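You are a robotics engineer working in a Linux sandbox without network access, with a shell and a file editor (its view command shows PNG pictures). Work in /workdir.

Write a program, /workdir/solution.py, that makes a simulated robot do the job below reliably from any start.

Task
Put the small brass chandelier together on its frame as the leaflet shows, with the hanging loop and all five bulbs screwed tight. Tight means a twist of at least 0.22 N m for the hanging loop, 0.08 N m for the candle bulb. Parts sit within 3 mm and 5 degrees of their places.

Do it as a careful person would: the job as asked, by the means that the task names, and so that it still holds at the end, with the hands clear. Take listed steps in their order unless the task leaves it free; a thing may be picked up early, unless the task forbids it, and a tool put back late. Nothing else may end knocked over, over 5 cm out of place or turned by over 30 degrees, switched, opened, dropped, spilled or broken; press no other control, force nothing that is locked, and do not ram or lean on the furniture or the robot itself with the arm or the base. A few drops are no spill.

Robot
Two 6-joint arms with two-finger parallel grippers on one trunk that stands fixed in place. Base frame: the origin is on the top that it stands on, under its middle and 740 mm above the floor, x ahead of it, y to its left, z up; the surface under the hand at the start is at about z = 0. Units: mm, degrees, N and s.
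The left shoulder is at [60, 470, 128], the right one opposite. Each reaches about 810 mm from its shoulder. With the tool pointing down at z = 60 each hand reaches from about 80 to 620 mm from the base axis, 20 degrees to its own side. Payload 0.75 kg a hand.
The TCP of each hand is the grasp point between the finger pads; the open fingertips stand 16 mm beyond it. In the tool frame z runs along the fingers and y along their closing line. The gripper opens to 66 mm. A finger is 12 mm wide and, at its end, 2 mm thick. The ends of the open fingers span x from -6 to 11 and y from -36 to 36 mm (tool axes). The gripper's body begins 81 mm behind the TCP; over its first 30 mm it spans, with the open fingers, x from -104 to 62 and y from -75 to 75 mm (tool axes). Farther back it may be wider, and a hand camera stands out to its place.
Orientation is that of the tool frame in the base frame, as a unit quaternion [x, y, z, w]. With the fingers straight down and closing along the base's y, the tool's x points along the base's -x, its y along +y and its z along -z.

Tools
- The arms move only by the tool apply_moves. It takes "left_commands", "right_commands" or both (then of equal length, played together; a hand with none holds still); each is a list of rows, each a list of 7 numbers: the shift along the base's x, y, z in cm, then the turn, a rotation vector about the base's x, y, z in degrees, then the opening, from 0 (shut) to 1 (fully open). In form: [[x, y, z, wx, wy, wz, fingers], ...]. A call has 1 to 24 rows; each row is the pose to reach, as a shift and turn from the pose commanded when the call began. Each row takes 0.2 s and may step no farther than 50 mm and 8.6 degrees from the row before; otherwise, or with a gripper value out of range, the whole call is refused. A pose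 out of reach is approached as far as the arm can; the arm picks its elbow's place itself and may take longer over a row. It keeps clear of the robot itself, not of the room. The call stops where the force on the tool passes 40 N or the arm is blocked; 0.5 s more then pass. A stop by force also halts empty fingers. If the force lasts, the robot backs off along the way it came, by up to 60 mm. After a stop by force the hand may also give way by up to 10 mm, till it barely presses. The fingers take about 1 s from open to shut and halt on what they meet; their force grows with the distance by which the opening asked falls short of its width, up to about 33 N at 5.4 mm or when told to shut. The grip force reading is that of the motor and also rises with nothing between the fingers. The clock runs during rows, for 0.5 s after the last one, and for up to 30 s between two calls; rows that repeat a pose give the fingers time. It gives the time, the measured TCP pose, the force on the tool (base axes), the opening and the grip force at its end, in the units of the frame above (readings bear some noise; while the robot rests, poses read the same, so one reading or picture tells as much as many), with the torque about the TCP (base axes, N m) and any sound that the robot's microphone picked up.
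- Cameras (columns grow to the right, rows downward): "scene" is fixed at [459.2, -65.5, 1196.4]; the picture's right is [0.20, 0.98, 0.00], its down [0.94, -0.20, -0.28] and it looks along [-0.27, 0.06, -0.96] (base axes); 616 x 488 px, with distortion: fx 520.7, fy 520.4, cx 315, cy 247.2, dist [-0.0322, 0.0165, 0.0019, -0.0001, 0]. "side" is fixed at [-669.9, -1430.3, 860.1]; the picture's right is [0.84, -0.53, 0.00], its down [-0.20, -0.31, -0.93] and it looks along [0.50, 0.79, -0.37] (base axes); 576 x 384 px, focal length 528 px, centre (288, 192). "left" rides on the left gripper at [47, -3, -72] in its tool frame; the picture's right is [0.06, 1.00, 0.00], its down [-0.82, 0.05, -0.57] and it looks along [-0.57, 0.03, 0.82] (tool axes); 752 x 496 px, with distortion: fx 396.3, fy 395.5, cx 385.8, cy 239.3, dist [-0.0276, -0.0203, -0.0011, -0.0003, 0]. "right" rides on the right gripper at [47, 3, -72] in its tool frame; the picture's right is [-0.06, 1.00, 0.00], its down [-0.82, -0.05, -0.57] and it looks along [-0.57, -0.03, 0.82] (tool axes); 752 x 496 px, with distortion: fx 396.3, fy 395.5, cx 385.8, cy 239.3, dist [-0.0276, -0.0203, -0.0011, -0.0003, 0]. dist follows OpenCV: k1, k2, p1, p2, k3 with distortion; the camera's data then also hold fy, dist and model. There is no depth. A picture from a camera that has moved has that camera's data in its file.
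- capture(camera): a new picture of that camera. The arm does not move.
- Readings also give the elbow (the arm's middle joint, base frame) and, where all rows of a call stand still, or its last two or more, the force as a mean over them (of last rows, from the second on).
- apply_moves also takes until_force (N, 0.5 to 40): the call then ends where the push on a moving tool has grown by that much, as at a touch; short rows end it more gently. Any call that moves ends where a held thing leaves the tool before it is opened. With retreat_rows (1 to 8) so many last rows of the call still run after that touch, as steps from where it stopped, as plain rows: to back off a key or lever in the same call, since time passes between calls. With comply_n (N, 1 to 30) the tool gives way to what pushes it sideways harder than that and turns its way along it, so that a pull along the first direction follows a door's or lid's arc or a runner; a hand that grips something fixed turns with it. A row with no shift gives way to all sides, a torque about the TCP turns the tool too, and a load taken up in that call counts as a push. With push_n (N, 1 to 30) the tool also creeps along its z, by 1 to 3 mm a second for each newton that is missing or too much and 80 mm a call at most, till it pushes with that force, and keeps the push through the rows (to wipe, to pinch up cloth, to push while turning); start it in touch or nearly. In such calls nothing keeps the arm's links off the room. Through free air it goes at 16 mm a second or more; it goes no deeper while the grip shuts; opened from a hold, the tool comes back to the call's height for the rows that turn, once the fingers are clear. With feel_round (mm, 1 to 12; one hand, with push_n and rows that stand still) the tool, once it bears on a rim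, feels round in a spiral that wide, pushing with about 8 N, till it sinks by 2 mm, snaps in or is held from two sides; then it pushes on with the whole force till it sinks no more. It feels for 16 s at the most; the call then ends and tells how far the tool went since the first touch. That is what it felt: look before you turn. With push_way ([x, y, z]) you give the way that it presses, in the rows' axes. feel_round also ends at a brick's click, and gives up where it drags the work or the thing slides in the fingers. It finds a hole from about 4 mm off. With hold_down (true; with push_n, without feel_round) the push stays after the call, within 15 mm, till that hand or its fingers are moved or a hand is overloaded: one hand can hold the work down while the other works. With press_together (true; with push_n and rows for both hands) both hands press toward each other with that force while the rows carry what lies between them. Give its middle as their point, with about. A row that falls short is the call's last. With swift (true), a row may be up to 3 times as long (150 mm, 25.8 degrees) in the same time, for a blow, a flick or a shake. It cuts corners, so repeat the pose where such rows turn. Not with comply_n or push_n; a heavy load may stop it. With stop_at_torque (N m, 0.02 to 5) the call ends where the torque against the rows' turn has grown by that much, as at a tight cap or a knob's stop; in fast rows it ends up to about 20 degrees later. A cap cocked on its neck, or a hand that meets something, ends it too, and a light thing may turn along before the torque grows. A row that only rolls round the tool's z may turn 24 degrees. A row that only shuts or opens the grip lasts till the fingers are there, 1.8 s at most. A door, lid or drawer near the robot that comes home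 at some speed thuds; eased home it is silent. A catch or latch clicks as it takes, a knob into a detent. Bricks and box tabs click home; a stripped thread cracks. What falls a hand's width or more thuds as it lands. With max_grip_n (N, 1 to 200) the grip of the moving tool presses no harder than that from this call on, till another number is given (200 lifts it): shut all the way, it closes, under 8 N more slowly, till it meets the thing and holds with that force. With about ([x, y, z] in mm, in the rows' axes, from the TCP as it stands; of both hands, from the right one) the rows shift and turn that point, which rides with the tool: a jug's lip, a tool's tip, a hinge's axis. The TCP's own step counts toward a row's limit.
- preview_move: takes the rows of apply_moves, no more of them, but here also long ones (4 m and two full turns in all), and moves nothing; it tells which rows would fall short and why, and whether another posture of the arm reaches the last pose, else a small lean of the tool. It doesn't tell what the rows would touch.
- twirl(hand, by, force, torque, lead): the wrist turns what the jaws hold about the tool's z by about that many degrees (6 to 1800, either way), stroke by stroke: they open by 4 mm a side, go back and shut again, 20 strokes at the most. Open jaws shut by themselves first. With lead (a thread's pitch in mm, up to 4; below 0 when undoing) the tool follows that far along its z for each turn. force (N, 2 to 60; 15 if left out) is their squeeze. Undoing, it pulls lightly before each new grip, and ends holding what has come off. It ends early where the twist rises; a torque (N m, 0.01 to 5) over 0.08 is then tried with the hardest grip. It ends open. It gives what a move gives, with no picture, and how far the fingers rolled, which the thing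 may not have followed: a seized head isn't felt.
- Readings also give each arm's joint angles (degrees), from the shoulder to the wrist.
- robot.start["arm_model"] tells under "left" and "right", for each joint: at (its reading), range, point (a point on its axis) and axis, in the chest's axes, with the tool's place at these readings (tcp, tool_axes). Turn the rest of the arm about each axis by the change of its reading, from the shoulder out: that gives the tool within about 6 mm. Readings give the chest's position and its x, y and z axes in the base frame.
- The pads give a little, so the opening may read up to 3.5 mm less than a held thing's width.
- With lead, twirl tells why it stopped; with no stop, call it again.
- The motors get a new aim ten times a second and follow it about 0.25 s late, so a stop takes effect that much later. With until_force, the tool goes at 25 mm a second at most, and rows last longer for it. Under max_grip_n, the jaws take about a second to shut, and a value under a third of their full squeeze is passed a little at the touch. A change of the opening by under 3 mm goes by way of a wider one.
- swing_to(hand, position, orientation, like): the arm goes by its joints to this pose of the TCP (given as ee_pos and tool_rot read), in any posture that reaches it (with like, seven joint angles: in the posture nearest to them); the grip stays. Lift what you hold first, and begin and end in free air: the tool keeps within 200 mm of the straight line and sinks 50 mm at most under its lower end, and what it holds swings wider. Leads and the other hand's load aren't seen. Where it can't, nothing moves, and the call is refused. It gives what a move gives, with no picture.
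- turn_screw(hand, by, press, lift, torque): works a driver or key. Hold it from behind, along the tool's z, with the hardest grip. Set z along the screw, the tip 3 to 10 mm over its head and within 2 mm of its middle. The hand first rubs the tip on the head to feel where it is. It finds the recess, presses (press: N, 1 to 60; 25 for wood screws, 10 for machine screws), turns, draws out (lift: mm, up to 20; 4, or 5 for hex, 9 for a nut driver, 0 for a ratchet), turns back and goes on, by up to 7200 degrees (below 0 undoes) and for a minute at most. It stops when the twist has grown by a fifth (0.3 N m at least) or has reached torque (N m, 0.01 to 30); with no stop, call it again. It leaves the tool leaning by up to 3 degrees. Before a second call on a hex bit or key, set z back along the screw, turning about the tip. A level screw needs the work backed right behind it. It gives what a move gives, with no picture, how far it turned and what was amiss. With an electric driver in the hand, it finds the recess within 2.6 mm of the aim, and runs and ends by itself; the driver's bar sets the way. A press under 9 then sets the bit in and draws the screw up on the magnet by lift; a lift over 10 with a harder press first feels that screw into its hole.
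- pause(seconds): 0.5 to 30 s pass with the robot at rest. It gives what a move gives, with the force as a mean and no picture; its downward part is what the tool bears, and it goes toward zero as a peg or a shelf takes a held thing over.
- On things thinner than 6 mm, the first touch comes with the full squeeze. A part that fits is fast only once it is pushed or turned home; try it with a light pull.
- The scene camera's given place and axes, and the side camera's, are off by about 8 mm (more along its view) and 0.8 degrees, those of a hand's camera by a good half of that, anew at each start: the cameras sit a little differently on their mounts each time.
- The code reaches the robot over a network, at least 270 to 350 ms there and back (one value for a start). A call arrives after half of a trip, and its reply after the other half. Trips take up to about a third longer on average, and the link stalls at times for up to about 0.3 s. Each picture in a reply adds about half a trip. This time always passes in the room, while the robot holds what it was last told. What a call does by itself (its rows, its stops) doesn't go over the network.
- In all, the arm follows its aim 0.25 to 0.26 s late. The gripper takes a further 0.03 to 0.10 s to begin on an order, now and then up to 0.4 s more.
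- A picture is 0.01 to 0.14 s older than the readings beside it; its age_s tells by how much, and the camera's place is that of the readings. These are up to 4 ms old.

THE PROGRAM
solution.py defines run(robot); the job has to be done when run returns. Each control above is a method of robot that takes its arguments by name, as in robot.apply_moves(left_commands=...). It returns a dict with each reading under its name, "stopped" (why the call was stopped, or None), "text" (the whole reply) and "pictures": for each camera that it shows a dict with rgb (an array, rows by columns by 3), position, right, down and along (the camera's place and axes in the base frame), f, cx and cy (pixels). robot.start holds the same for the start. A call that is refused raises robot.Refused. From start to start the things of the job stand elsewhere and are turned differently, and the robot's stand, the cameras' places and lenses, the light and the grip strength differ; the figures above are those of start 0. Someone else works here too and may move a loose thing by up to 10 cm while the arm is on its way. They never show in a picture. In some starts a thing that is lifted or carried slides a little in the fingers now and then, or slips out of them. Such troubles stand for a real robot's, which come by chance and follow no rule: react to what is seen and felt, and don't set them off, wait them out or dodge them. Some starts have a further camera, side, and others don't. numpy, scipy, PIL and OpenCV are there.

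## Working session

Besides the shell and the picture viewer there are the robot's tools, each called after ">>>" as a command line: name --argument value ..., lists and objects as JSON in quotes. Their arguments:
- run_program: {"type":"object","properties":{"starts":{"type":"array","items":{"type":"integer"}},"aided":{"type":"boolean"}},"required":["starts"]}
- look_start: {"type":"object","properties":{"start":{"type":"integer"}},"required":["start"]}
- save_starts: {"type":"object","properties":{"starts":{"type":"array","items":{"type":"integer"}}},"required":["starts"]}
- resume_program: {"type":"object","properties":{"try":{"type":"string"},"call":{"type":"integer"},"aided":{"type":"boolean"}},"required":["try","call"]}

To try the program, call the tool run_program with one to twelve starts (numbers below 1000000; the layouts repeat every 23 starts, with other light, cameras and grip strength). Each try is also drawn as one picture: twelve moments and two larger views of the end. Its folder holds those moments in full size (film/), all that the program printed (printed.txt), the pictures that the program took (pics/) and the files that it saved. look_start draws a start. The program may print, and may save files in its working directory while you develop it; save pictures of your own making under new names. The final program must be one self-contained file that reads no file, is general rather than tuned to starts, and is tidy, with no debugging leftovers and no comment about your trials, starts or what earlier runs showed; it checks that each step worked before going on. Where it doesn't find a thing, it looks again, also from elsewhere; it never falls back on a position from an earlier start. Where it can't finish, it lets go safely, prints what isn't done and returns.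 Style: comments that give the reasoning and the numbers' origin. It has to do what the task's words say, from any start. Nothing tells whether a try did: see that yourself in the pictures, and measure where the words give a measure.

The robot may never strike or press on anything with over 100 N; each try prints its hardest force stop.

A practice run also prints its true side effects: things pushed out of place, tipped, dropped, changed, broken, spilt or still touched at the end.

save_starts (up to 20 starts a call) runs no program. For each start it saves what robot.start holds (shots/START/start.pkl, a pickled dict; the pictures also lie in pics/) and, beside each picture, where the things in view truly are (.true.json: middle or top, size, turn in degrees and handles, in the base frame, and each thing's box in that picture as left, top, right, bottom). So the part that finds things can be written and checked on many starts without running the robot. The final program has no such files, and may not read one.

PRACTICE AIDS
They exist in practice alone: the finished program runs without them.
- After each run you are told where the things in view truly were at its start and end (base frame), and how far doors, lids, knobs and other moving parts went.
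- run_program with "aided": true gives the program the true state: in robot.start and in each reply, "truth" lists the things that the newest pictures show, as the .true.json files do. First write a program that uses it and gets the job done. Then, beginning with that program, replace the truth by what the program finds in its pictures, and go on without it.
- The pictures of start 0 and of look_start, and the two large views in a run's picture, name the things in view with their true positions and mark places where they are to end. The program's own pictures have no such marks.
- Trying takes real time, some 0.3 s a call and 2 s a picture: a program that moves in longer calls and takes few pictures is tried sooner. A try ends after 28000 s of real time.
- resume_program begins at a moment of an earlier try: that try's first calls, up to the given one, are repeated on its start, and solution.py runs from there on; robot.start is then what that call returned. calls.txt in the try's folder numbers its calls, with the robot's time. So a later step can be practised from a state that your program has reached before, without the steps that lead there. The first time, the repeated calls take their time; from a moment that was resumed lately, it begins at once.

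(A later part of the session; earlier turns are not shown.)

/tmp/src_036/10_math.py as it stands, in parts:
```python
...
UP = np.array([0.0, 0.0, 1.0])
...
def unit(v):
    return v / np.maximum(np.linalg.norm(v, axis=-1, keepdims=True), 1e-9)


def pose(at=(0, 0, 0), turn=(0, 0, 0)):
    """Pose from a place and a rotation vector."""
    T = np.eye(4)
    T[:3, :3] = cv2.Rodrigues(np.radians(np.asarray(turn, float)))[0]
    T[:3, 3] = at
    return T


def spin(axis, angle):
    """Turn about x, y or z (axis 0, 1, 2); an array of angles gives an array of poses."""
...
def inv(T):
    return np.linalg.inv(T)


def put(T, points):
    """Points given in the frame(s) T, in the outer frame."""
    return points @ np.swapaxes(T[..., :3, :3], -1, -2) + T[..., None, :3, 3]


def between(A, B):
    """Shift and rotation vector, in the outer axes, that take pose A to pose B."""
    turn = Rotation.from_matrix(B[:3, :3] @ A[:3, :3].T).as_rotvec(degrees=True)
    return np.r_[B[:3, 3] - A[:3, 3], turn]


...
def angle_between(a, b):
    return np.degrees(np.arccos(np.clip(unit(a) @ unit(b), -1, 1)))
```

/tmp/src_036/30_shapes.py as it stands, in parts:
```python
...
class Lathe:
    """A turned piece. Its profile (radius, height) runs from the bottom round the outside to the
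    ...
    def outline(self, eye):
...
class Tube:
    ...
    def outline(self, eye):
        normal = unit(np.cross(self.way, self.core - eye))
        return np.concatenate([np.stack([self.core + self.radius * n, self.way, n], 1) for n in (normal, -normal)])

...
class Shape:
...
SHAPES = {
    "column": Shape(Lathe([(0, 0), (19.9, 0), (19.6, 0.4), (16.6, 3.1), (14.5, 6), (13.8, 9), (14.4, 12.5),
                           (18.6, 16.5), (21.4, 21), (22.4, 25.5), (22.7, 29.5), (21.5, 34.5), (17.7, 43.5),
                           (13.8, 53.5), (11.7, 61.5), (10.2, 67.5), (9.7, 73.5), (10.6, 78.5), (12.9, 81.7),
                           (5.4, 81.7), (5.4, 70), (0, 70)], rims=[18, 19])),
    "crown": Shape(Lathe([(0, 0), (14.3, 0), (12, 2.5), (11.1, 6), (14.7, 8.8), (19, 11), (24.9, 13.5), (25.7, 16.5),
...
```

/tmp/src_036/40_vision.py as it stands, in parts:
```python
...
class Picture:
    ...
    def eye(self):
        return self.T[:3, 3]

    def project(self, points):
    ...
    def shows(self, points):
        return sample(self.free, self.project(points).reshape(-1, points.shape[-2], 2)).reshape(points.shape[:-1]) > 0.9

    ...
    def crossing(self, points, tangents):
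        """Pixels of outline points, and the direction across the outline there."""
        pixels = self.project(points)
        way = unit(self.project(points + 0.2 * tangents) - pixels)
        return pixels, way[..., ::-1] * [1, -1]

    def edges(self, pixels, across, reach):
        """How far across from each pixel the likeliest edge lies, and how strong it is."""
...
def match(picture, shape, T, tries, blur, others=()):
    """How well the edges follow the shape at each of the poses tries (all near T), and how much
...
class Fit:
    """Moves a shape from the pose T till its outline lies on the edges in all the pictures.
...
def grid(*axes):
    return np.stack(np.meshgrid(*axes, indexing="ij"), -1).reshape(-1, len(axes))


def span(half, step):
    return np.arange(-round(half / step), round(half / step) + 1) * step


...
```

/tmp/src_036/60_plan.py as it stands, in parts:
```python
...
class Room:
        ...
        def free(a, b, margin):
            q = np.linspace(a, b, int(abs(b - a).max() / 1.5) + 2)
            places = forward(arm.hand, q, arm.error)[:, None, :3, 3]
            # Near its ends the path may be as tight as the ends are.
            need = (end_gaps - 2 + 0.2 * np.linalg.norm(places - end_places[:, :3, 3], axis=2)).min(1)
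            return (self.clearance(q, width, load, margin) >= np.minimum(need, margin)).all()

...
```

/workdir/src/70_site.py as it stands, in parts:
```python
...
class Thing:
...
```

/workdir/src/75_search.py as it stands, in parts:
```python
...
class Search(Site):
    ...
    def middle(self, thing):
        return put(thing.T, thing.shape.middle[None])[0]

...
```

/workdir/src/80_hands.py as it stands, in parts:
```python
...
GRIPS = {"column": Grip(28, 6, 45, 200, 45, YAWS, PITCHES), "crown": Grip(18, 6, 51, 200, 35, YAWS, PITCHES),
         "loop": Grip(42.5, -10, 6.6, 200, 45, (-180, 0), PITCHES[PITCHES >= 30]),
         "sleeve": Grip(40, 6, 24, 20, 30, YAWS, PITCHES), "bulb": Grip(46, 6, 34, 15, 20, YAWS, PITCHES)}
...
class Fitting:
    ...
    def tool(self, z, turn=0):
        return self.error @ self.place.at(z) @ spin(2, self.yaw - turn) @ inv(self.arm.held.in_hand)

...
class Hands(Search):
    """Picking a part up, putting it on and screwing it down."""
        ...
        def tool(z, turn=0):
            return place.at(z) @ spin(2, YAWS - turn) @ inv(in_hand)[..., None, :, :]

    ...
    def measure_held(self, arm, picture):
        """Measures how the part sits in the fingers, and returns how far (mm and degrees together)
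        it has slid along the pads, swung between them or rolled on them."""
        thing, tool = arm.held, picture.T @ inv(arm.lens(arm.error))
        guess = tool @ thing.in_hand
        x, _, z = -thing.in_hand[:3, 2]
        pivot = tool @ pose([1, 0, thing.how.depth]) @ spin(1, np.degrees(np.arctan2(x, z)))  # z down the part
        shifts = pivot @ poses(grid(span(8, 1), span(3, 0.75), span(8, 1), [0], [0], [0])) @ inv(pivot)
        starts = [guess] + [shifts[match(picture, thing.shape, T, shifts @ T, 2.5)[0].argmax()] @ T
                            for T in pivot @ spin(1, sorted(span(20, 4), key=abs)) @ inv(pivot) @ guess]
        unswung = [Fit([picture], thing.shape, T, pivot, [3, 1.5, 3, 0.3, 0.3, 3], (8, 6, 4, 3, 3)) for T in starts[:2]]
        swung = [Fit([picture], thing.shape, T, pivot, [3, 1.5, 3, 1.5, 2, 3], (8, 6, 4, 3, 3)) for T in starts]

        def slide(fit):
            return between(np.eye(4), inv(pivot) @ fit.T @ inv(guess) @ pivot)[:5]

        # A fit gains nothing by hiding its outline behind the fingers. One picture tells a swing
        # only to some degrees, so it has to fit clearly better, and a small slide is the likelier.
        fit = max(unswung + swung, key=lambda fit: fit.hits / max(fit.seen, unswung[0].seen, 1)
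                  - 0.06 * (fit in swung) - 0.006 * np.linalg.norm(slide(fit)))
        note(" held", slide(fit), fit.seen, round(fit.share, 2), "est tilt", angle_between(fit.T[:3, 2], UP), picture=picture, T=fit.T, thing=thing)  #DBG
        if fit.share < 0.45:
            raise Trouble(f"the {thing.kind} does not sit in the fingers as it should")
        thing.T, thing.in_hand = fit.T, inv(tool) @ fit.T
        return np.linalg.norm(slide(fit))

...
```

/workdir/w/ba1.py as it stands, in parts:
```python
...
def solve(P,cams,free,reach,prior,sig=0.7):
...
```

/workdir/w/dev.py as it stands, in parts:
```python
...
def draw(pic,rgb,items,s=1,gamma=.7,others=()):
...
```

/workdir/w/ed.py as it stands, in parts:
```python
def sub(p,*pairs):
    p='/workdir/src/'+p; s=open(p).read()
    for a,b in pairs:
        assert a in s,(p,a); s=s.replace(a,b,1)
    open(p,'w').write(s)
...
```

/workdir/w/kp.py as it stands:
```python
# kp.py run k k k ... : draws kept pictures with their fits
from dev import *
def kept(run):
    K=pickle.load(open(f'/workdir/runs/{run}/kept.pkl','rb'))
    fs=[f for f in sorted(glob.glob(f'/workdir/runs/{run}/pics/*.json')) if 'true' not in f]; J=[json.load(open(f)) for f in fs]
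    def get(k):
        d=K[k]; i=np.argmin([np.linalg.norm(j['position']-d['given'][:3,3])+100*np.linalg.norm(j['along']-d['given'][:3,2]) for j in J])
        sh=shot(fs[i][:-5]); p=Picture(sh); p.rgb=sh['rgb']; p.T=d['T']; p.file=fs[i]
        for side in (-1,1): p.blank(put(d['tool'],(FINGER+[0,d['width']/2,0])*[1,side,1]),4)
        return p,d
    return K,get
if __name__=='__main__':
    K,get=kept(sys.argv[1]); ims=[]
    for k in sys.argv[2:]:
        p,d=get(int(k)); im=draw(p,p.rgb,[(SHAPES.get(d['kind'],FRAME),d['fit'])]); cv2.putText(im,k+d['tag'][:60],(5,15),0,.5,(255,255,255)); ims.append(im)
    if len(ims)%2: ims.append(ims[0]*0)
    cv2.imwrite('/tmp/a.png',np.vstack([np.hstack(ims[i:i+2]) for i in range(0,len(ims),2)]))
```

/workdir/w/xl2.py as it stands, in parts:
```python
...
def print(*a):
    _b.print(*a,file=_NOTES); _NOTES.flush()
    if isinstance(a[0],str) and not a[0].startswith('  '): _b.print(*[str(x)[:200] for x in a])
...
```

View /tmp/a.png

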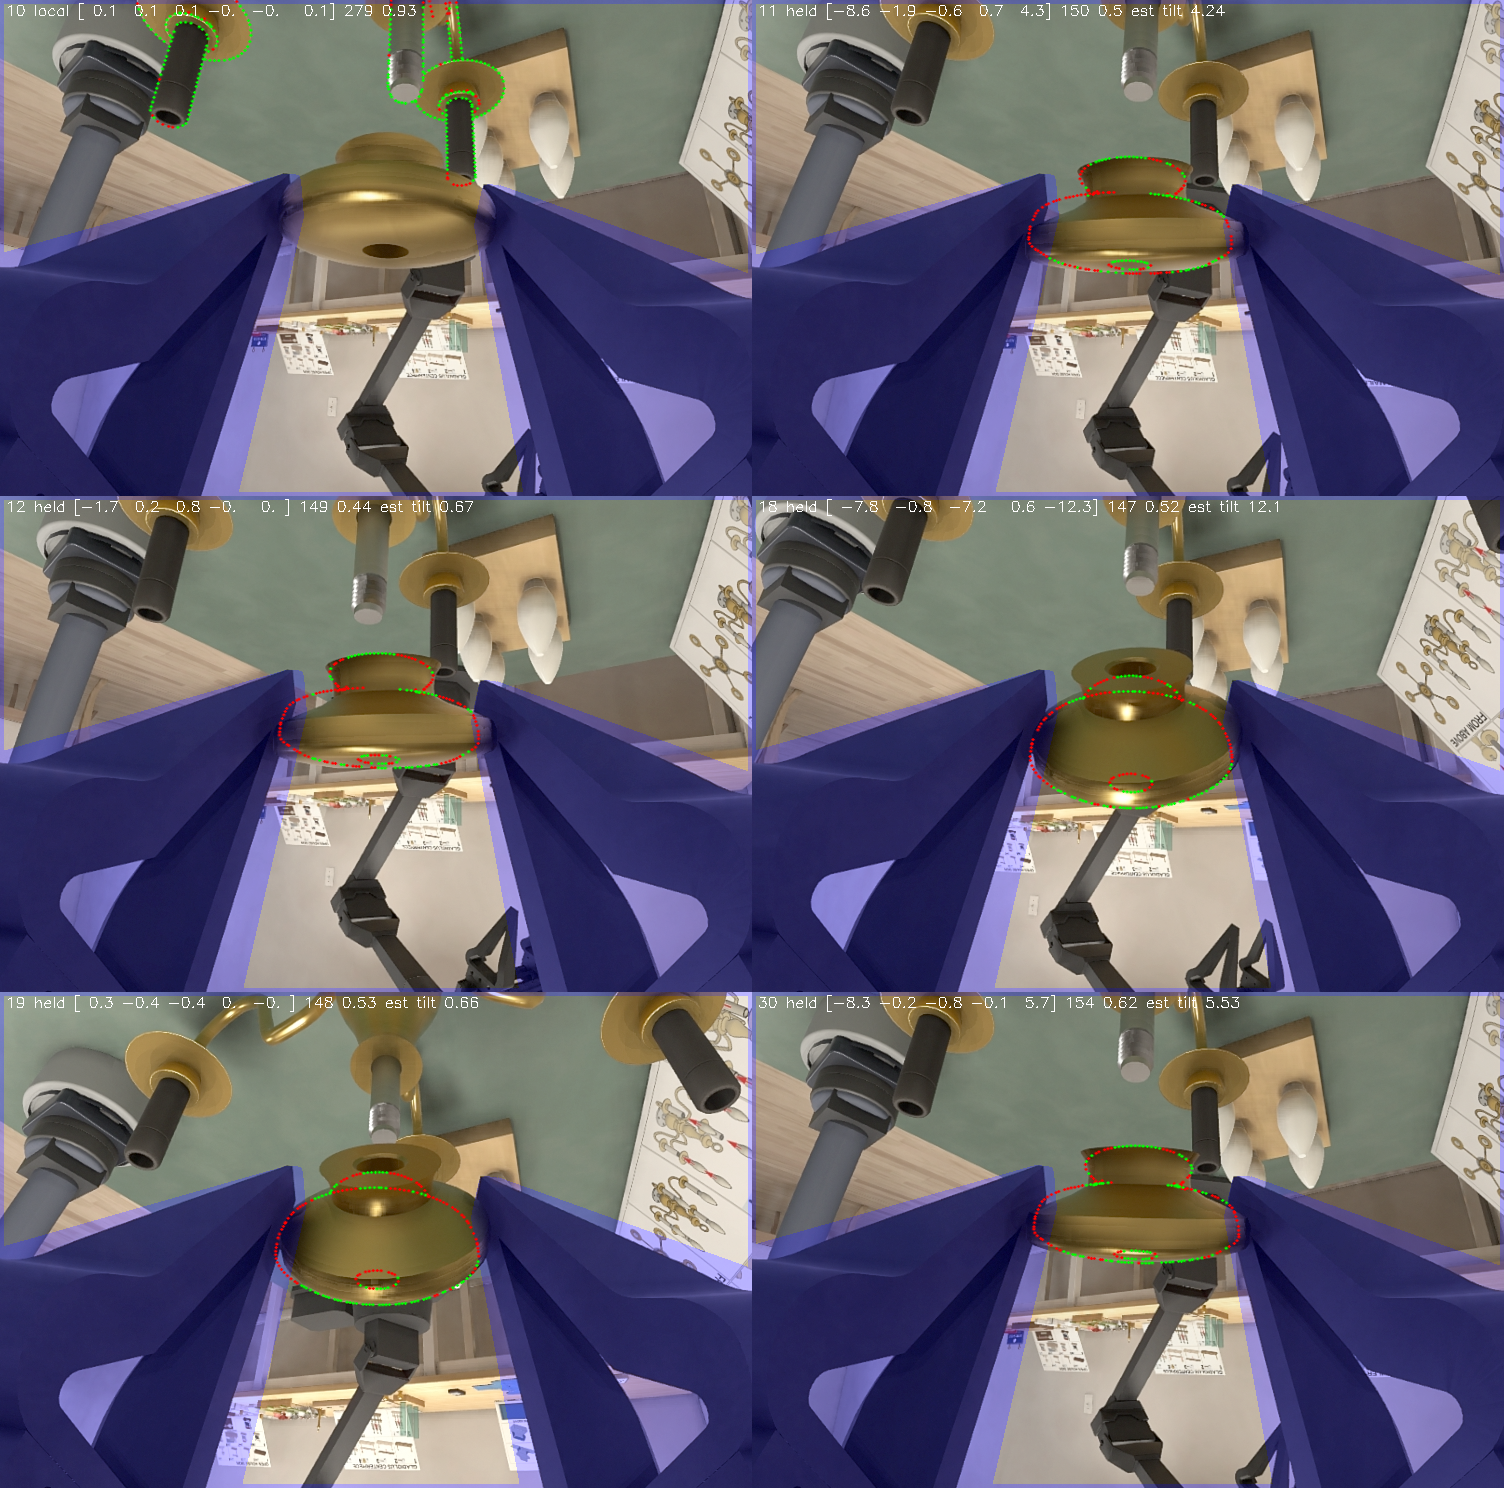

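```bash
cd /workdir/w; export OMP_NUM_THREADS=1; python3 - <<'E'
from ed import *
sub('80_hands.py',('''        starts = [guess] + [shifts[match(picture, thing.shape, T, shifts @ T, 2.5)[0].argmax()] @ T
                            for T in pivot @ spin(1, sorted(span(20, 4), key=abs)) @ inv(pivot) @ guess]
        unswung = [Fit([picture], thing.shape, T, pivot, [3, 1.5, 3, 0.3, 0.3, 3], (8, 6, 4, 3, 3)) for T in starts[:2]]
        swung = [Fit([picture], thing.shape, T, pivot, [3, 1.5, 3, 1.5, 2, 3], (8, 6, 4, 3, 3)) for T in starts]
''','''        swings = pivot @ spin(1, sorted(span(60, 4), key=abs)) @ inv(pivot) @ guess
        shifted = [shifts[match(picture, thing.shape, T, shifts @ T, 2.5)[0].argmax()] @ T for T in swings[:11]]
        reaches = (8, 6, 4, 3, 3)
        unswung = [Fit([picture], thing.shape, T, pivot, [3, 1.5, 3, 0.3, 0.3, 3], reaches) for T in (guess, shifted[0])]
        swung = [Fit([picture], thing.shape, T, pivot, [3, 1.5, 3, 1.5, 2, 3], reaches) for T in (*swings, *shifted)]
'''),('''- 0.006 * np.linalg.norm(slide(fit)))''','''- 0.006 * min(20, np.linalg.norm(slide(fit))))'''))
E
cat > /tmp/t42.py <<'E'
import sys; sys.path.insert(0,'/workdir/w')
from kp import *
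import dev,re
out=[]
dev.note=lambda *a,**k: out.append(a)
class A:
    def __init__(s,d): s.L=inv(d['tool'])@d['T']; s.error=None
    def lens(s,e): return s.L
def test(run,pairs):
    K,get=kept(run); N=open(f'/workdir/runs/{run}/notes.txt').read()
    for k0,k in pairs or [(k-1,k) for k in range(1,len(K)) if 'held' in K[k]['tag'] and 'held' in K[k-1]['tag']]:
        p,d=get(k); a=A(d); t=Thing(d['kind'],None); t.how=GRIPS[t.kind]; t.in_hand=inv(K[k0]['tool'])@K[k0]['fit']; a.held=t; t0=time.time()
        try: Hands.measure_held(None,a,p)
        except Trouble as e: print(e)
        o=out[-1]; print(run,k,t.kind,o[1],o[2],o[3],'tilt',round(o[5],1),'| old',d['tag'][6:45],'| true tilt',re.search(rf'\[k{k}\].*',N).group(0).split()[-1],round(time.time()-t0,1))
if len(sys.argv)>1:
    for r in sys.argv[1:]: test(r,None)
else:
    test('036_start7019',[(9,11),(9,12),(16,18),(16,19),(16,21),(16,23),(28,30),(28,31),(28,33)]); test('036_start111',[(9,11),(9,12)])
E
grep "held" ../runs/036_start7019/notes.txt | head -24 | cut -c1-130;  grep "held" ../runs/036_start111/notes.txt | head -6 | cut -c1-130; python3 /tmp/t42.py
```

```text
72  held [ 1.7 -0.8 -0.  -1.1  0.3] 208 0.87 est tilt 0.45 [k2] est-truth [-2.  -0.2 -1.1] tilt 1
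75  held [ 0.  -0.   0.1 -0.2 -0. ] 212 0.89 est tilt 0.76 [k3] est-truth [-2.7 -0.1 -1.8] tilt 1
91  held [ 1.1 -2.6  0.9 -0.1 -0. ] 148 0.91 est tilt 0.1 [k8] est-truth [-2.   1.1 -0.2] tilt 0
93  held [-0.   0.1 -0.  -0.1 -0. ] 147 0.89 est tilt 0.41 [k9] est-truth [-2.1  0.5 -0.1] tilt 0
  STOP 97 stopped in row 2 (left hand): it sank and bears again, or is held from two sides; the commanded pose is now the measured
102  held [-8.6 -1.9 -0.6  0.7  4.3] 150 0.5 est tilt 4.24 [k11] est-truth [-9.2 -6.7 -4.6] tilt 17
104  held [-1.7  0.2  0.8 -0.   0. ] 149 0.44 est tilt 0.67 [k12] est-truth [-9.7 -8.  -4.4] tilt 13
123  held [-2.3 -1.2  0.8 -0.   0. ] 151 0.88 est tilt 0.24 [k15] est-truth [-2.7 -0.7 -0.2] tilt 0
125  held [0.1 0.  0.1 0.  0.1] 150 0.93 est tilt 0.29 [k16] est-truth [-2.4  0.8 -0.6] tilt 0
  STOP 133 stopped in row 2 (left hand): it sank and bears again, or is held from two sides; the commanded pose is now the measure
138  held [ -7.8  -0.8  -7.2   0.6 -12.3] 147 0.52 est tilt 12.18 [k18] est-truth [ -9.3 -10.    3.4] tilt 51
140  held [ 0.3 -0.4 -0.4  0.  -0. ] 148 0.53 est tilt 0.66 [k19] est-truth [-10.1  -9.8   1.2] tilt 63
150  held [ 0.  -0.2  0.3  0.  -0. ] 147 0.5 est tilt 0.09 [k21] est-truth [-10.2  -9.3   1.1] tilt 62
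159  held [-2.3  1.4  3.   1.  13. ] 154 0.47 est tilt 13.61 [k23] est-truth [ -9.4 -11.1  -4.2] tilt 46
199  held [2.  0.7 0.7 0.  0. ] 150 0.89 est tilt 0.18 [k27] est-truth [-2.8  0.6 -1.2] tilt 0
201  held [ 0.1  0.1 -0.1 -0.  -0. ] 151 0.93 est tilt 0.5 [k28] est-truth [-2.5  0.1 -0.7] tilt 1
  STOP 208 stopped in row 2 (left hand): it sank and bears again, or is held from two sides; the commanded pose is now the measure
213  held [-8.3 -0.2 -0.8 -0.1  5.7] 154 0.62 est tilt 5.53 [k30] est-truth [-8.7 -7.3 -3.2] tilt 24
215  held [ 0.2  0.2 -0.2  0.   0. ] 151 0.52 est tilt 0.82 [k31] est-truth [-8.5 -7.3 -1.8] tilt 19
  STOP 220 stopped in row 2 (left hand): it sank and bears again, or is held from two sides; the commanded pose is now the measure
225  held [  8.3  -0.4   6.9   0.2 -11.7] 155 0.41 est tilt 11.55 [k33] est-truth [-2.1  0.2 -6.2] tilt 37
246  held [-0.1 -1.8  0.7 -0.1 -0. ] 147 0.93 est tilt 0.65 [k36] est-truth [-2.3 -1.1 -0.2] tilt 0
249  held [-0.1 -0.1  0.2  0.  -0.1] 150 0.89 est tilt 0.2 [k37] est-truth [-2.7  0.3 -0.1] tilt 0
  STOP 252 stopped in row 2 (left hand): it sank and bears again, or is held from two sides; the commanded pose is now the measure
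66  held [ 0.5 -0.9 -0.2  0.1  0. ] 200 0.79 est tilt 0.54 [k2] est-truth [-1.3  4.4 -0.9] tilt 0
69  held [ 0.3 -0.1 -0.7 -0.5 -1. ] 196 0.89 est tilt 1.05 [k3] est-truth [ 0.1  3.8 -1.2] tilt 1
88  held [ 0.7 -0.1 -0.1  0.  -0.1] 156 0.88 est tilt 0.27 [k8] est-truth [-2.1  5.5  0.1] tilt 0
90  held [ 0.   0.  -0.  -0.  -0.1] 157 0.89 est tilt 0.46 [k9] est-truth [ 0.9  3.3 -0.2] tilt 1
96  held [ 0.  -0.1 -7.5 -0.  12.5] 153 0.65 est tilt 12.34 [k11] est-truth [ 0.1  2.7 -1.4] tilt 21
98  held [-0.4  0.3  0.1  0.   0. ] 152 0.65 est tilt 0.44 [k12] est-truth [-0.1  2.5 -0.6] tilt 8
036_start7019 11 crown [-8.57 -1.87 -0.62  0.66  4.25] 150 0.5 tilt 4.2 | old [-8.6 -1.9 -0.6  0.7  4.3] 150 0.5 est  | true tilt 17 1.7
the crown does not sit in the fingers as it should
036_start7019 12 crown [ 4.58 -2.13 -2.3   0.01 -0.  ] 148 0.4 tilt 3.9 | old [-1.7  0.2  0.8 -0.   0. ] 149 0.44 est | true tilt 13 1.2
036_start7019 18 crown [ -7.85  -0.8   -7.2    0.56 -12.32] 147 0.52 tilt 12.2 | old [ -7.8  -0.8  -7.2   0.6 -12.3] 147 0.5 | true tilt 51 1.2
the crown does not sit in the fingers as it should
036_start7019 19 crown [-1.58 -3.06 -4.01  0.9  -3.85] 146 0.45 tilt 8.4 | old [ 0.3 -0.4 -0.4  0.  -0. ] 148 0.53 est | true tilt 63 1.3
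the crown does not sit in the fingers as it should
036_start7019 21 crown [ -6.77  -1.16  -7.27   0.87 -12.46] 147 0.45 tilt 0.4 | old [ 0.  -0.2  0.3  0.  -0. ] 147 0.5 est  | true tilt 62 1.3
036_start7019 23 crown [ 0.06 -2.97 -7.91  1.38  8.23] 141 0.55 tilt 21.1 | old [-2.3  1.4  3.   1.  13. ] 154 0.47 est | true tilt 46 1.4
036_start7019 30 crown [-8.32 -0.23 -0.8  -0.12  5.72] 154 0.62 tilt 5.5 | old [-8.3 -0.2 -0.8 -0.1  5.7] 154 0.62 est | true tilt 24 1.5
036_start7019 31 crown [-8.22 -0.4  -0.96  0.01  5.35] 155 0.51 tilt 0.9 | old [ 0.2  0.2 -0.2  0.   0. ] 151 0.52 est | true tilt 19 1.2
036_start7019 33 crown [  3.38  -0.49  -1.72   1.54 -33.62] 144 0.9 tilt 39.2 | old [  8.3  -0.4   6.9   0.2 -11.7] 155 0.4 | true tilt 37 1.3
036_start111 11 crown [ 0.02 -0.14 -7.52 -0.01 12.47] 153 0.65 tilt 12.3 | old [ 0.  -0.1 -7.5 -0.  12.5] 153 0.65 est | true tilt 21 1.2
036_start111 12 crown [-0.16 -0.19 -7.37  0.05 12.55] 152 0.66 tilt 0.5 | old [-0.4  0.3  0.1  0.   0. ] 152 0.65 est | true tilt 8 1.1
```

```bash
cd /workdir/w; export OMP_NUM_THREADS=1; cat > /tmp/t43.py <<'E'
import sys; sys.path.insert(0,'/workdir/w')
from kp import *
def test(run,pairs):
    K,get=kept(run)
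    for k0,k in pairs:
        p,d=get(k); sh=SHAPES[d['kind']]; ih=inv(K[k0]['tool'])@K[k0]['fit']; tool=d['tool']; guess=tool@ih
        x,_,z=-ih[:3,2]; pivot=tool@pose([1,0,6])@spin(1,np.degrees(np.arctan2(x,z))); t0=time.time(); F=[]
        for x,z,a in grid(span(12,6),span(12,4),span(60,8)):
            T=pivot@pose([x,0,z],[0,a,0])@inv(pivot)@guess
            f=Fit([p],sh,T,pivot,[3,1.5,3,1.5,4,3],(8,6,4,3,3)); F.append((f.hits/max(f.seen,145),between(np.eye(4),inv(pivot)@f.T@inv(guess)@pivot)[:5],angle_between(f.T[:3,2],UP),f.T))
        F.sort(key=lambda f:-f[0]); good=sum(np.linalg.norm(f[1]-F[0][1])<4 for f in F)
        print(run,k,round(F[0][0],2),F[0][1],round(F[0][2],1),'n',good,'of',len(F),round(time.time()-t0,1),'match',[round(float(match(p,sh,F[0][3],F[0][3][None],b)[0][0]),2) for b in (1.2,2.5)],'vs',[round(float(match(p,sh,d['fit'],d['fit'][None],b)[0][0]),2) for b in (1.2,2.5)],flush=True)
test('036_start7019',[(9,11),(9,12),(16,18),(16,19),(16,23),(28,30),(28,33)]); test('036_start111',[(9,11),(9,12)])
E
python3 /tmp/t43.py
```

```text
036_start7019 11 0.59 [-6.63  0.42  0.32  1.02 16.36] 16.3 n 3 of 595 18.8 match [0.45, 0.4] vs [0.37, 0.32]
036_start7019 12 0.57 [-6.65  0.44  0.41  0.94 16.8 ] 12.9 n 2 of 595 16.6 match [0.42, 0.39] vs [0.38, 0.35]
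036_start7019 18 0.47 [ 13.05   0.16 -12.27   0.67   8.16] 8.4 n 1 of 595 12.3 match [0.27, 0.25] vs [0.33, 0.28]
036_start7019 19 0.45 [ -3.07  -0.48  -5.1    1.01 -21.6 ] 9.4 n 1 of 595 11.8 match [0.38, 0.29] vs [0.36, 0.28]
036_start7019 23 0.45 [ 10.6    0.26 -11.16   0.82   9.63] 22.4 n 1 of 595 11.8 match [0.34, 0.28] vs [0.37, 0.33]
036_start7019 30 0.56 [-1.42  0.2  -3.26 -0.06  9.2 ] 9.0 n 2 of 595 13.2 match [0.37, 0.32] vs [0.41, 0.35]
036_start7019 33 0.94 [  3.65  -0.52  -1.91   1.63 -33.06] 38.7 n 5 of 595 13.2 match [0.62, 0.51] vs [0.33, 0.3]
036_start111 11 0.65 [ 2.04 -0.18 -8.42  0.11 16.27] 16.1 n 1 of 595 13.6 match [0.45, 0.36] vs [0.43, 0.36]
036_start111 12 0.66 [ 1.72 -0.3  -8.2   0.33 16.36] 4.0 n 1 of 595 15.9 match [0.49, 0.38] vs [0.44, 0.36]
```

```bash
cd /workdir/w; export OMP_NUM_THREADS=1; cat > /tmp/t44.py <<'E'
import sys; sys.path.insert(0,'/workdir/w')
from kp import *
import re
def truepose(run,k0,k):
    K,get=kept(run); N=open(f'/workdir/runs/{run}/notes.txt').read(); sh=SHAPES['crown']
    def tr(k):
        m=re.search(rf'\[k{k}\] est-truth \[(.*)\] tilt (\d+)',N); return np.array(m.group(1).split(),float),float(m.group(2))
    p,d=get(k); e0,_=tr(k0); e,tilt=tr(k)
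    c=put(d['fit'],sh.middle[None])[0]-e+e0
    y=unit(d['tool'][:3,1]*[1,1,0]); 
    return p,d,[pose(c,y*tilt*s)@pose(-sh.middle) for s in (1,-1)]
if __name__=='__main__':
  ims=[]
  for run,k0,k,s in [('036_start7019',9,9,0),('036_start7019',9,11,0),('036_start7019',28,30,0),('036_start7019',16,18,0),('036_start7019',28,33,1),('036_start111',9,11,0)]:
    p,d,T=truepose(run,k0,k); p.free[:]=1; im=draw(p,p.rgb,[(SHAPES['crown'],T[s])],3); ims.append(im[330:990,780:1530])
  cv2.imwrite('/tmp/a.png',np.vstack([np.hstack(ims[i:i+2]) for i in range(0,len(ims),2)]))
E
python3 /tmp/t44.py
```

```text
(no output)
```

View /tmp/a.png

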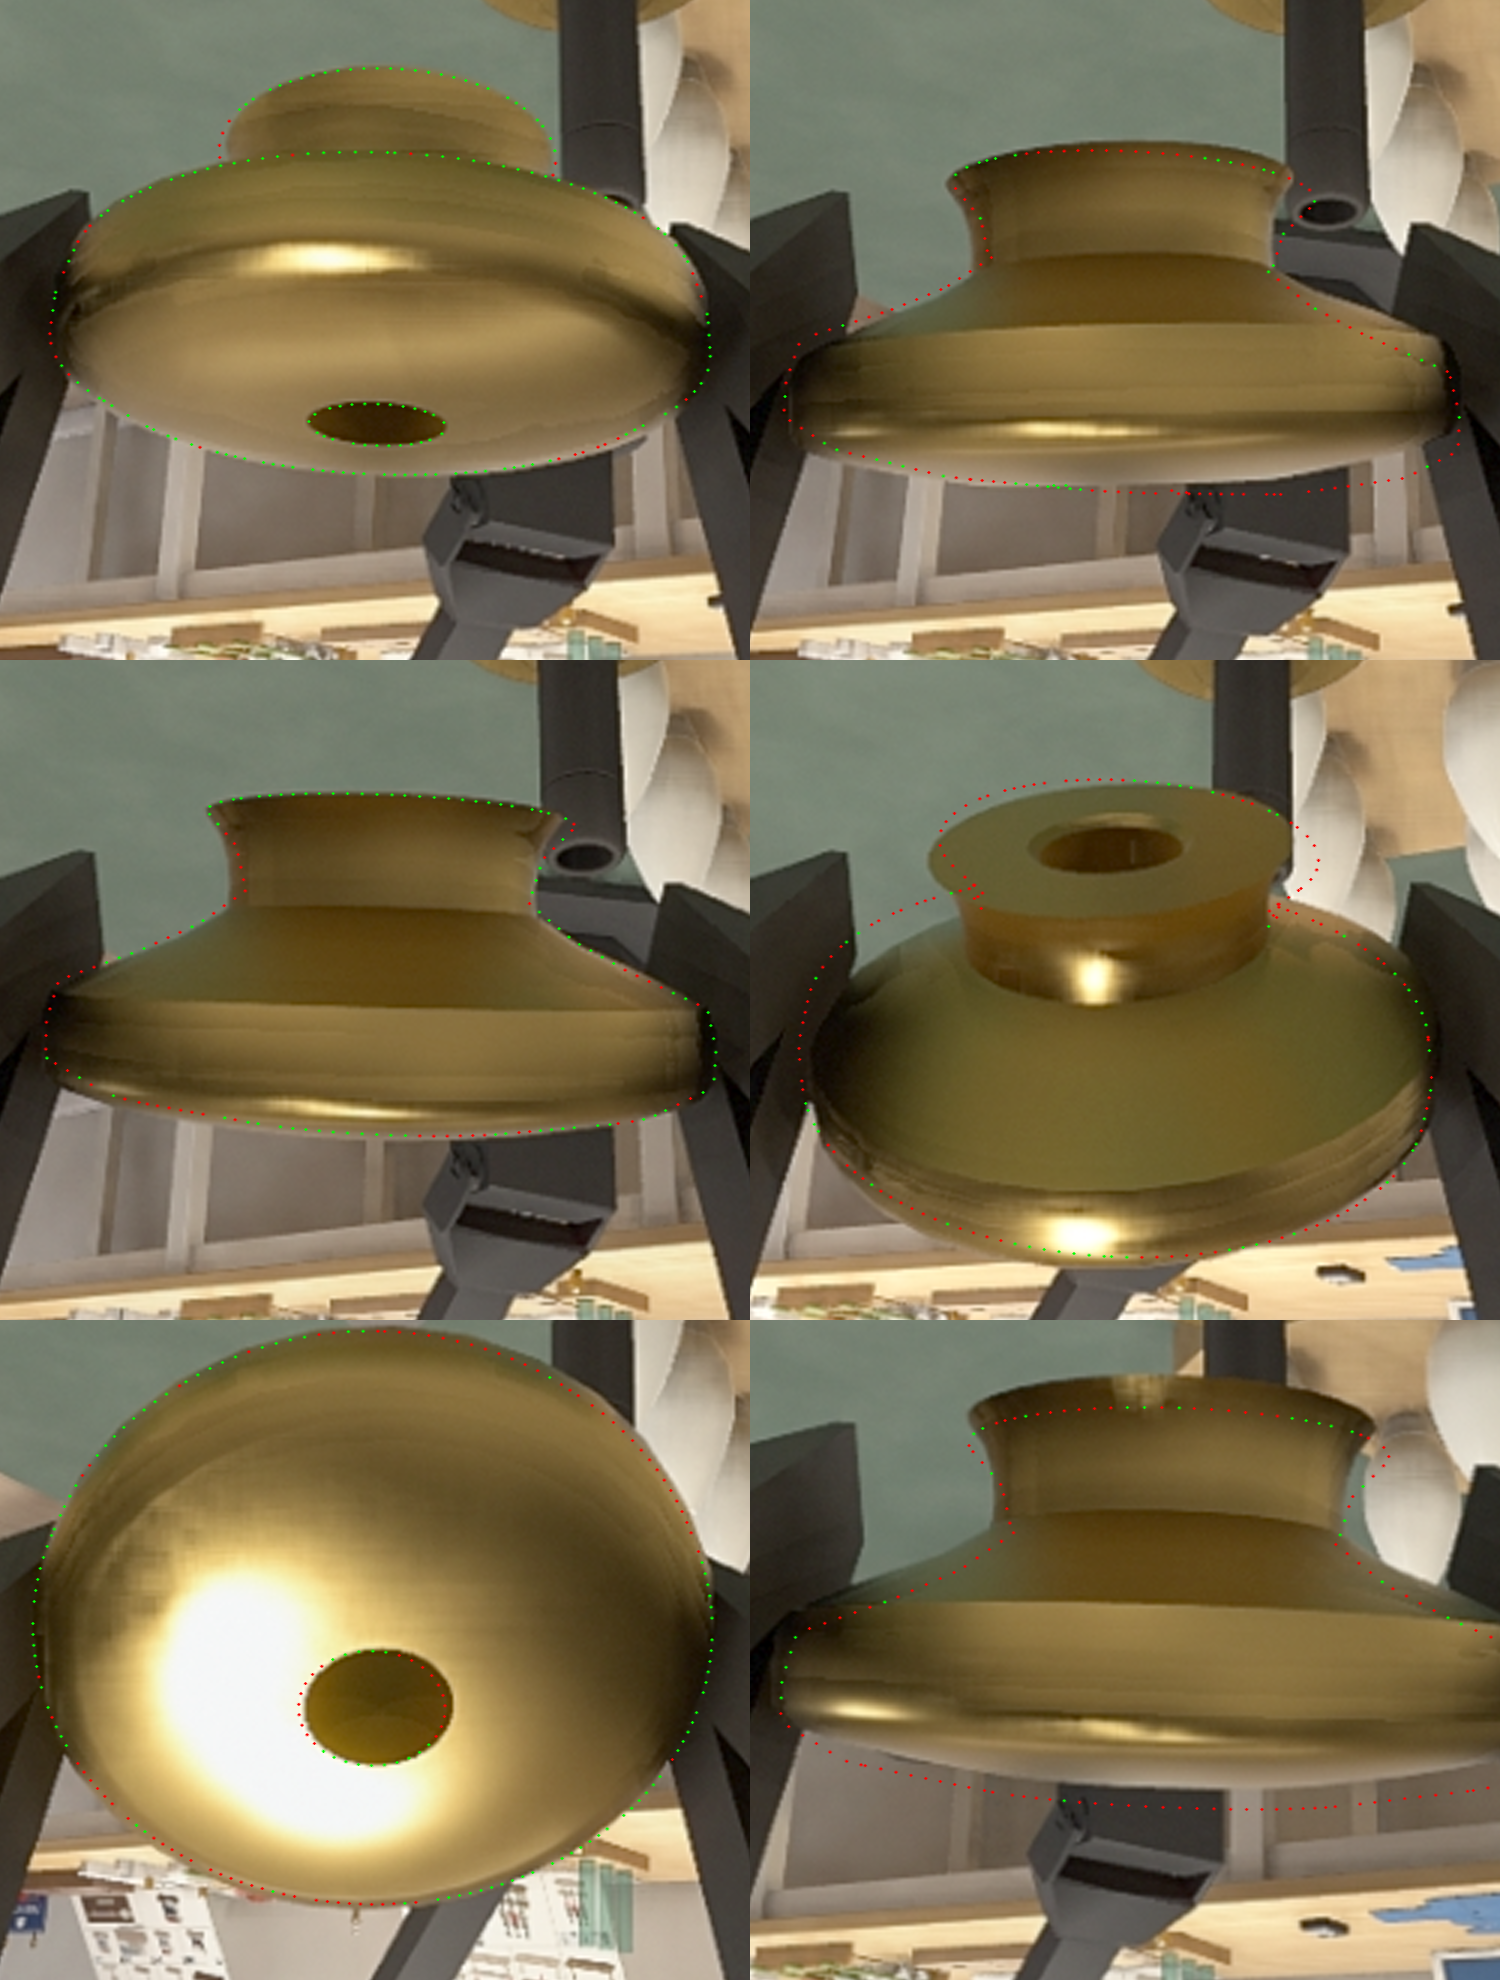

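```bash
cd /workdir/w; export OMP_NUM_THREADS=1; cat > /tmp/t45.py <<'E'
import sys; sys.path.insert(0,'/tmp')
from t44 import *
prof=np.array([(0,0),(6.3,0),(14.3,0),(12.2,2.5),(11.3,6.6),(14.7,8.8),(19,11),(24.9,13.7),(25.7,16.5),(25.4,19.1),(22,21.3),(14,22.9),(5.4,23.4),(5.4,12),(0,12)],float); rims=[1,2,4,7,12]
V=[]
for run,k0,k,s in [('036_start7019',9,9,0),('036_start7019',9,11,0),('036_start7019',9,12,0),('036_start7019',28,30,0),('036_start7019',28,31,0),('036_start7019',16,18,0),('036_start7019',16,19,0),('036_start7019',16,23,0),('036_start7019',28,33,1),('036_start111',9,11,0),('036_start111',9,9,0),('036_start7001',9,9,0),('036_start7016',11,11,0)]:
    p,d,T=truepose(run,k0,k)
    if d['kind']!='crown': print('skip',run,k); continue
    sh=Shape(Lathe(prof,rims)); T=T[s]; pv=pose(put(T,sh.middle[None])[0])
    f=max([Fit([p],sh,pv@pose(st[:3],st[3:])@inv(pv)@T,pv,[1,1,1,4,4,4],(12,10,8,6,4,3,3),guess=T) for st in np.r_[np.zeros((1,6)),np.random.default_rng(0).normal(size=(25,6))*[1,1,1,4,4,4]]],key=lambda f:f.hits)
    V.append([p,f.T,T]); print(k,round(f.share,2),between(T,f.T))
p0=prof.copy()
for it in range(8):
    sh=Shape(Lathe(prof,rims)); n=len(prof)*2; N=n+6*len(V); H=np.zeros((N,N)); g=np.zeros(N)
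    for i,(p,T,T0) in enumerate(V):
        X,t=p.outline(sh,T); k=p.shows(X); X,t=X[k],t[k]; u,ac=p.crossing(X,t); off,st=p.edges(u,ac,4 if it<4 else 3)
        sft=np.stack([((p.project(X+.1*a)-u)*ac).sum(1)*10 for a in T[:3,:3].T],1); L=put(inv(T),X); rz=np.c_[np.hypot(L[:,0],L[:,1]),L[:,2]]
        J=np.zeros((len(X),N)); J[:,n+6*i:n+6*i+6]=np.c_[sft,np.radians(np.cross(L,sft))]
        e=np.diff(prof,axis=0); s=(((rz[:,None]-prof[:-1])*e).sum(2)/(e*e).sum(1)).clip(0,1); dd=np.linalg.norm(prof[:-1]+s[...,None]*e-rz[:,None],axis=2); j=dd.argmin(1); s=s[np.arange(len(j)),j]
        jr=(sft[:,:2]*L[:,:2]).sum(1)/rz[:,0]; jz=sft[:,2]; a=np.arange(len(j))
        for jj,w in ((j,1-s),(j+1,s)): J[a,2*jj]+=w*jr; J[a,2*jj+1]+=w*jz
        w=np.clip((st-2)/8,0,1)/(1+off**2)**2/4; H+=J.T@(J*w[:,None]); g+=J.T@(w*off)
        P=1/np.square([.7,.7,.7,3,3,3]); sl=slice(n+6*i,n+6*i+6); H[sl,sl]+=np.diag(P); g[sl]+=P*between(np.eye(4),inv(T)@T0)
    sp=np.full(prof.shape,.5); sp[[0,-1,-2]]=1e-3; sp[[1,2],1]=1e-3; P=1/sp.ravel()**2; H[:n,:n]+=np.diag(P); g[:n]+=P*(p0-prof).ravel()
    x=np.linalg.solve(H,g); prof=prof+x[:n].reshape(-1,2); prof[[1,2],1]=0; prof[0]=0; prof[-1]=(0,12); prof[-2]=(prof[-3,0],12)
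    for i,v in enumerate(V): s=x[n+6*i:n+6*i+6]; v[1]=v[1]@pose(s[:3],s[3:])
sh=Shape(Lathe(prof,rims)); print([tuple(map(float,v)) for v in prof.round(1)])
print([round(Fit([p],sh,T,T,[.01]*6,(3,)).share,2) for p,T,_ in V])
ims=[draw(p,p.rgb,[(sh,T)],2)[220:660,520:1020] for p,T,_ in V[:12]]
cv2.imwrite('/tmp/a.png',np.vstack([np.hstack(ims[i:i+3]) for i in range(0,12,3)]))
E
python3 /tmp/t45.py
```

```text
9 0.93 [ 0.15 -0.32 -0.04 -0.95 -0.1  -0.  ]
11 0.82 [-0.72  0.69 -0.29  1.5   3.88  1.23]
12 0.77 [-0.28  1.06  0.03  1.56  3.76  0.91]
30 0.76 [0.3  0.87 0.57 0.47 0.71 0.38]
31 0.75 [-0.08  0.7   0.42  1.05  1.33  0.58]
18 0.74 [-0.69  1.43  0.8   1.16  3.99  4.97]
19 0.71 [-1.13  1.57  1.21  0.53  3.09  5.74]
23 0.75 [-0.76  1.09  0.88  2.09  3.91  4.58]
33 0.97 [-0.19  0.62  0.51 -0.12  2.65 -1.52]
11 0.77 [ 0.31  1.45 -0.71 -0.8   0.74  0.09]
9 0.93 [ 0.02 -0.35 -0.04 -1.5   0.17 -0.01]
9 0.91 [ 0.14 -0.58 -0.01 -3.03 -0.55 -0.04]Traceback (most recent call last):
  File "/tmp/t45.py", line 6, in <module>
    p,d,T=truepose(run,k0,k)
          ~~~~~~~~^^^^^^^^^^
  File "/tmp/t44.py", line 8, in truepose
    p,d=get(k); e0,_=tr(k0); e,tilt=tr(k)
                     ~~^^^^
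  File "/tmp/t44.py", line 7, in tr
    m=re.search(rf'\[k{k}\] est-truth \[(.*)\] tilt (\d+)',N); return np.array(m.group(1).split(),float),float(m.group(2))
                                                                               ^^^^^^^
AttributeError: 'NoneType' object has no attribute 'group'
```

View /tmp/a.png

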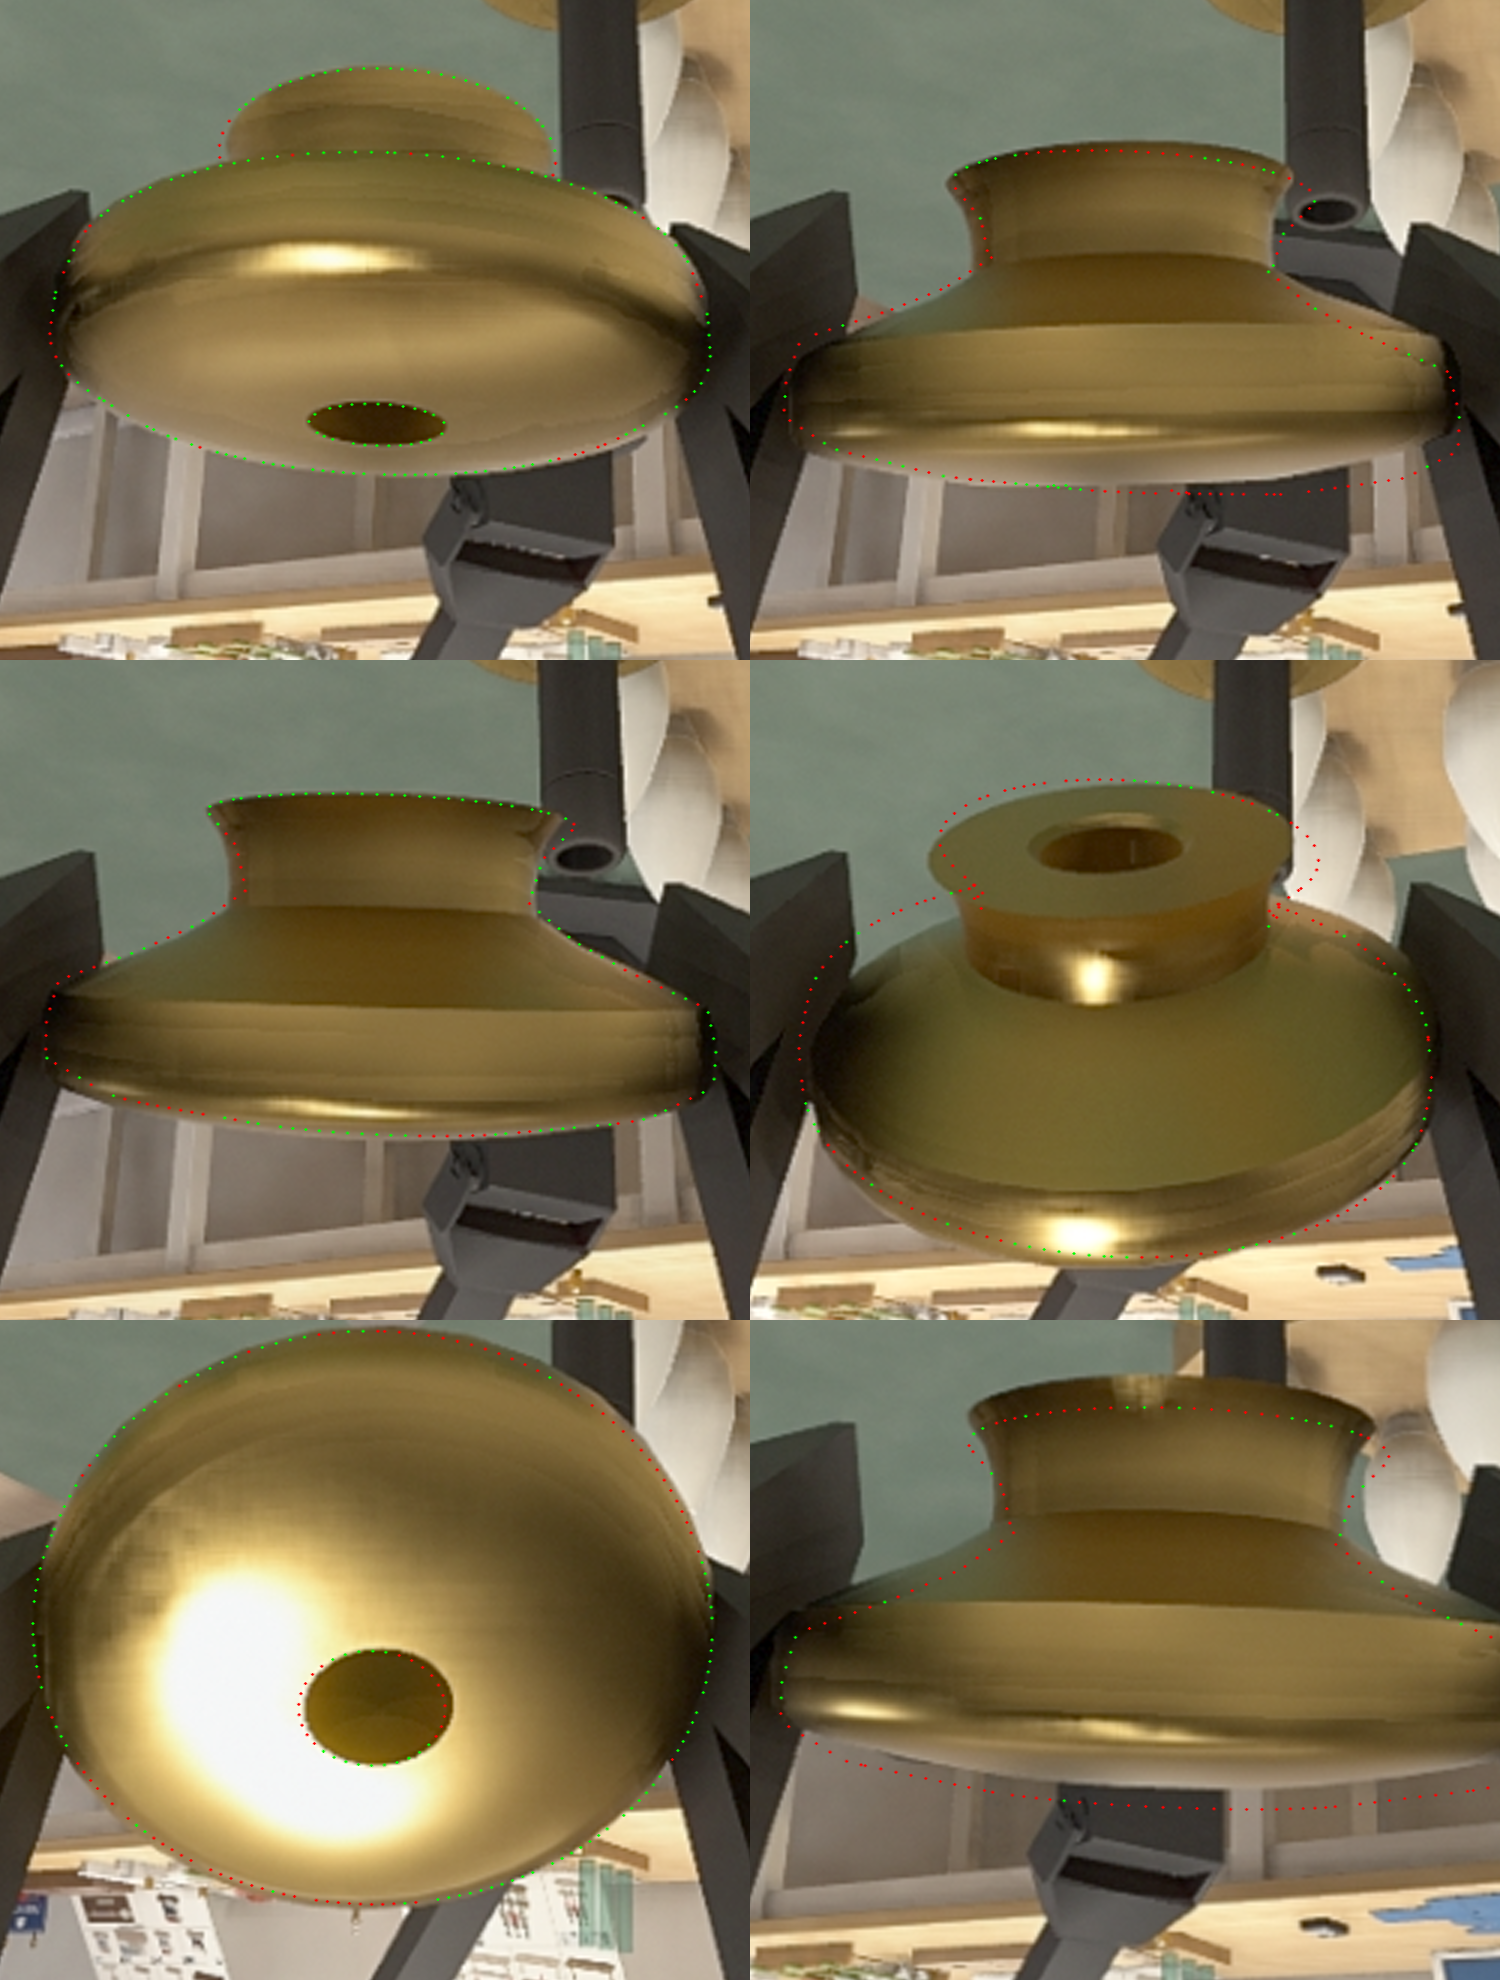

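```bash
cd /workdir/w; export OMP_NUM_THREADS=1; sed -i "s/,('036_start7016',11,11,0)//" /tmp/t45.py; python3 /tmp/t45.py | tail -2
```

```text
[(0.0, 0.0), (6.2, 0.0), (13.8, 0.0), (12.1, 2.7), (11.9, 7.4), (14.7, 9.1), (19.0, 11.1), (24.9, 14.0), (25.8, 16.3), (25.5, 19.7), (22.6, 21.5), (13.9, 23.4), (5.4, 23.7), (5.4, 12.0), (0.0, 12.0)]
[0.95, 0.96, 0.91, 0.94, 0.91, 0.94, 0.93, 0.91, 0.94, 0.98, 0.94, 0.96]
```

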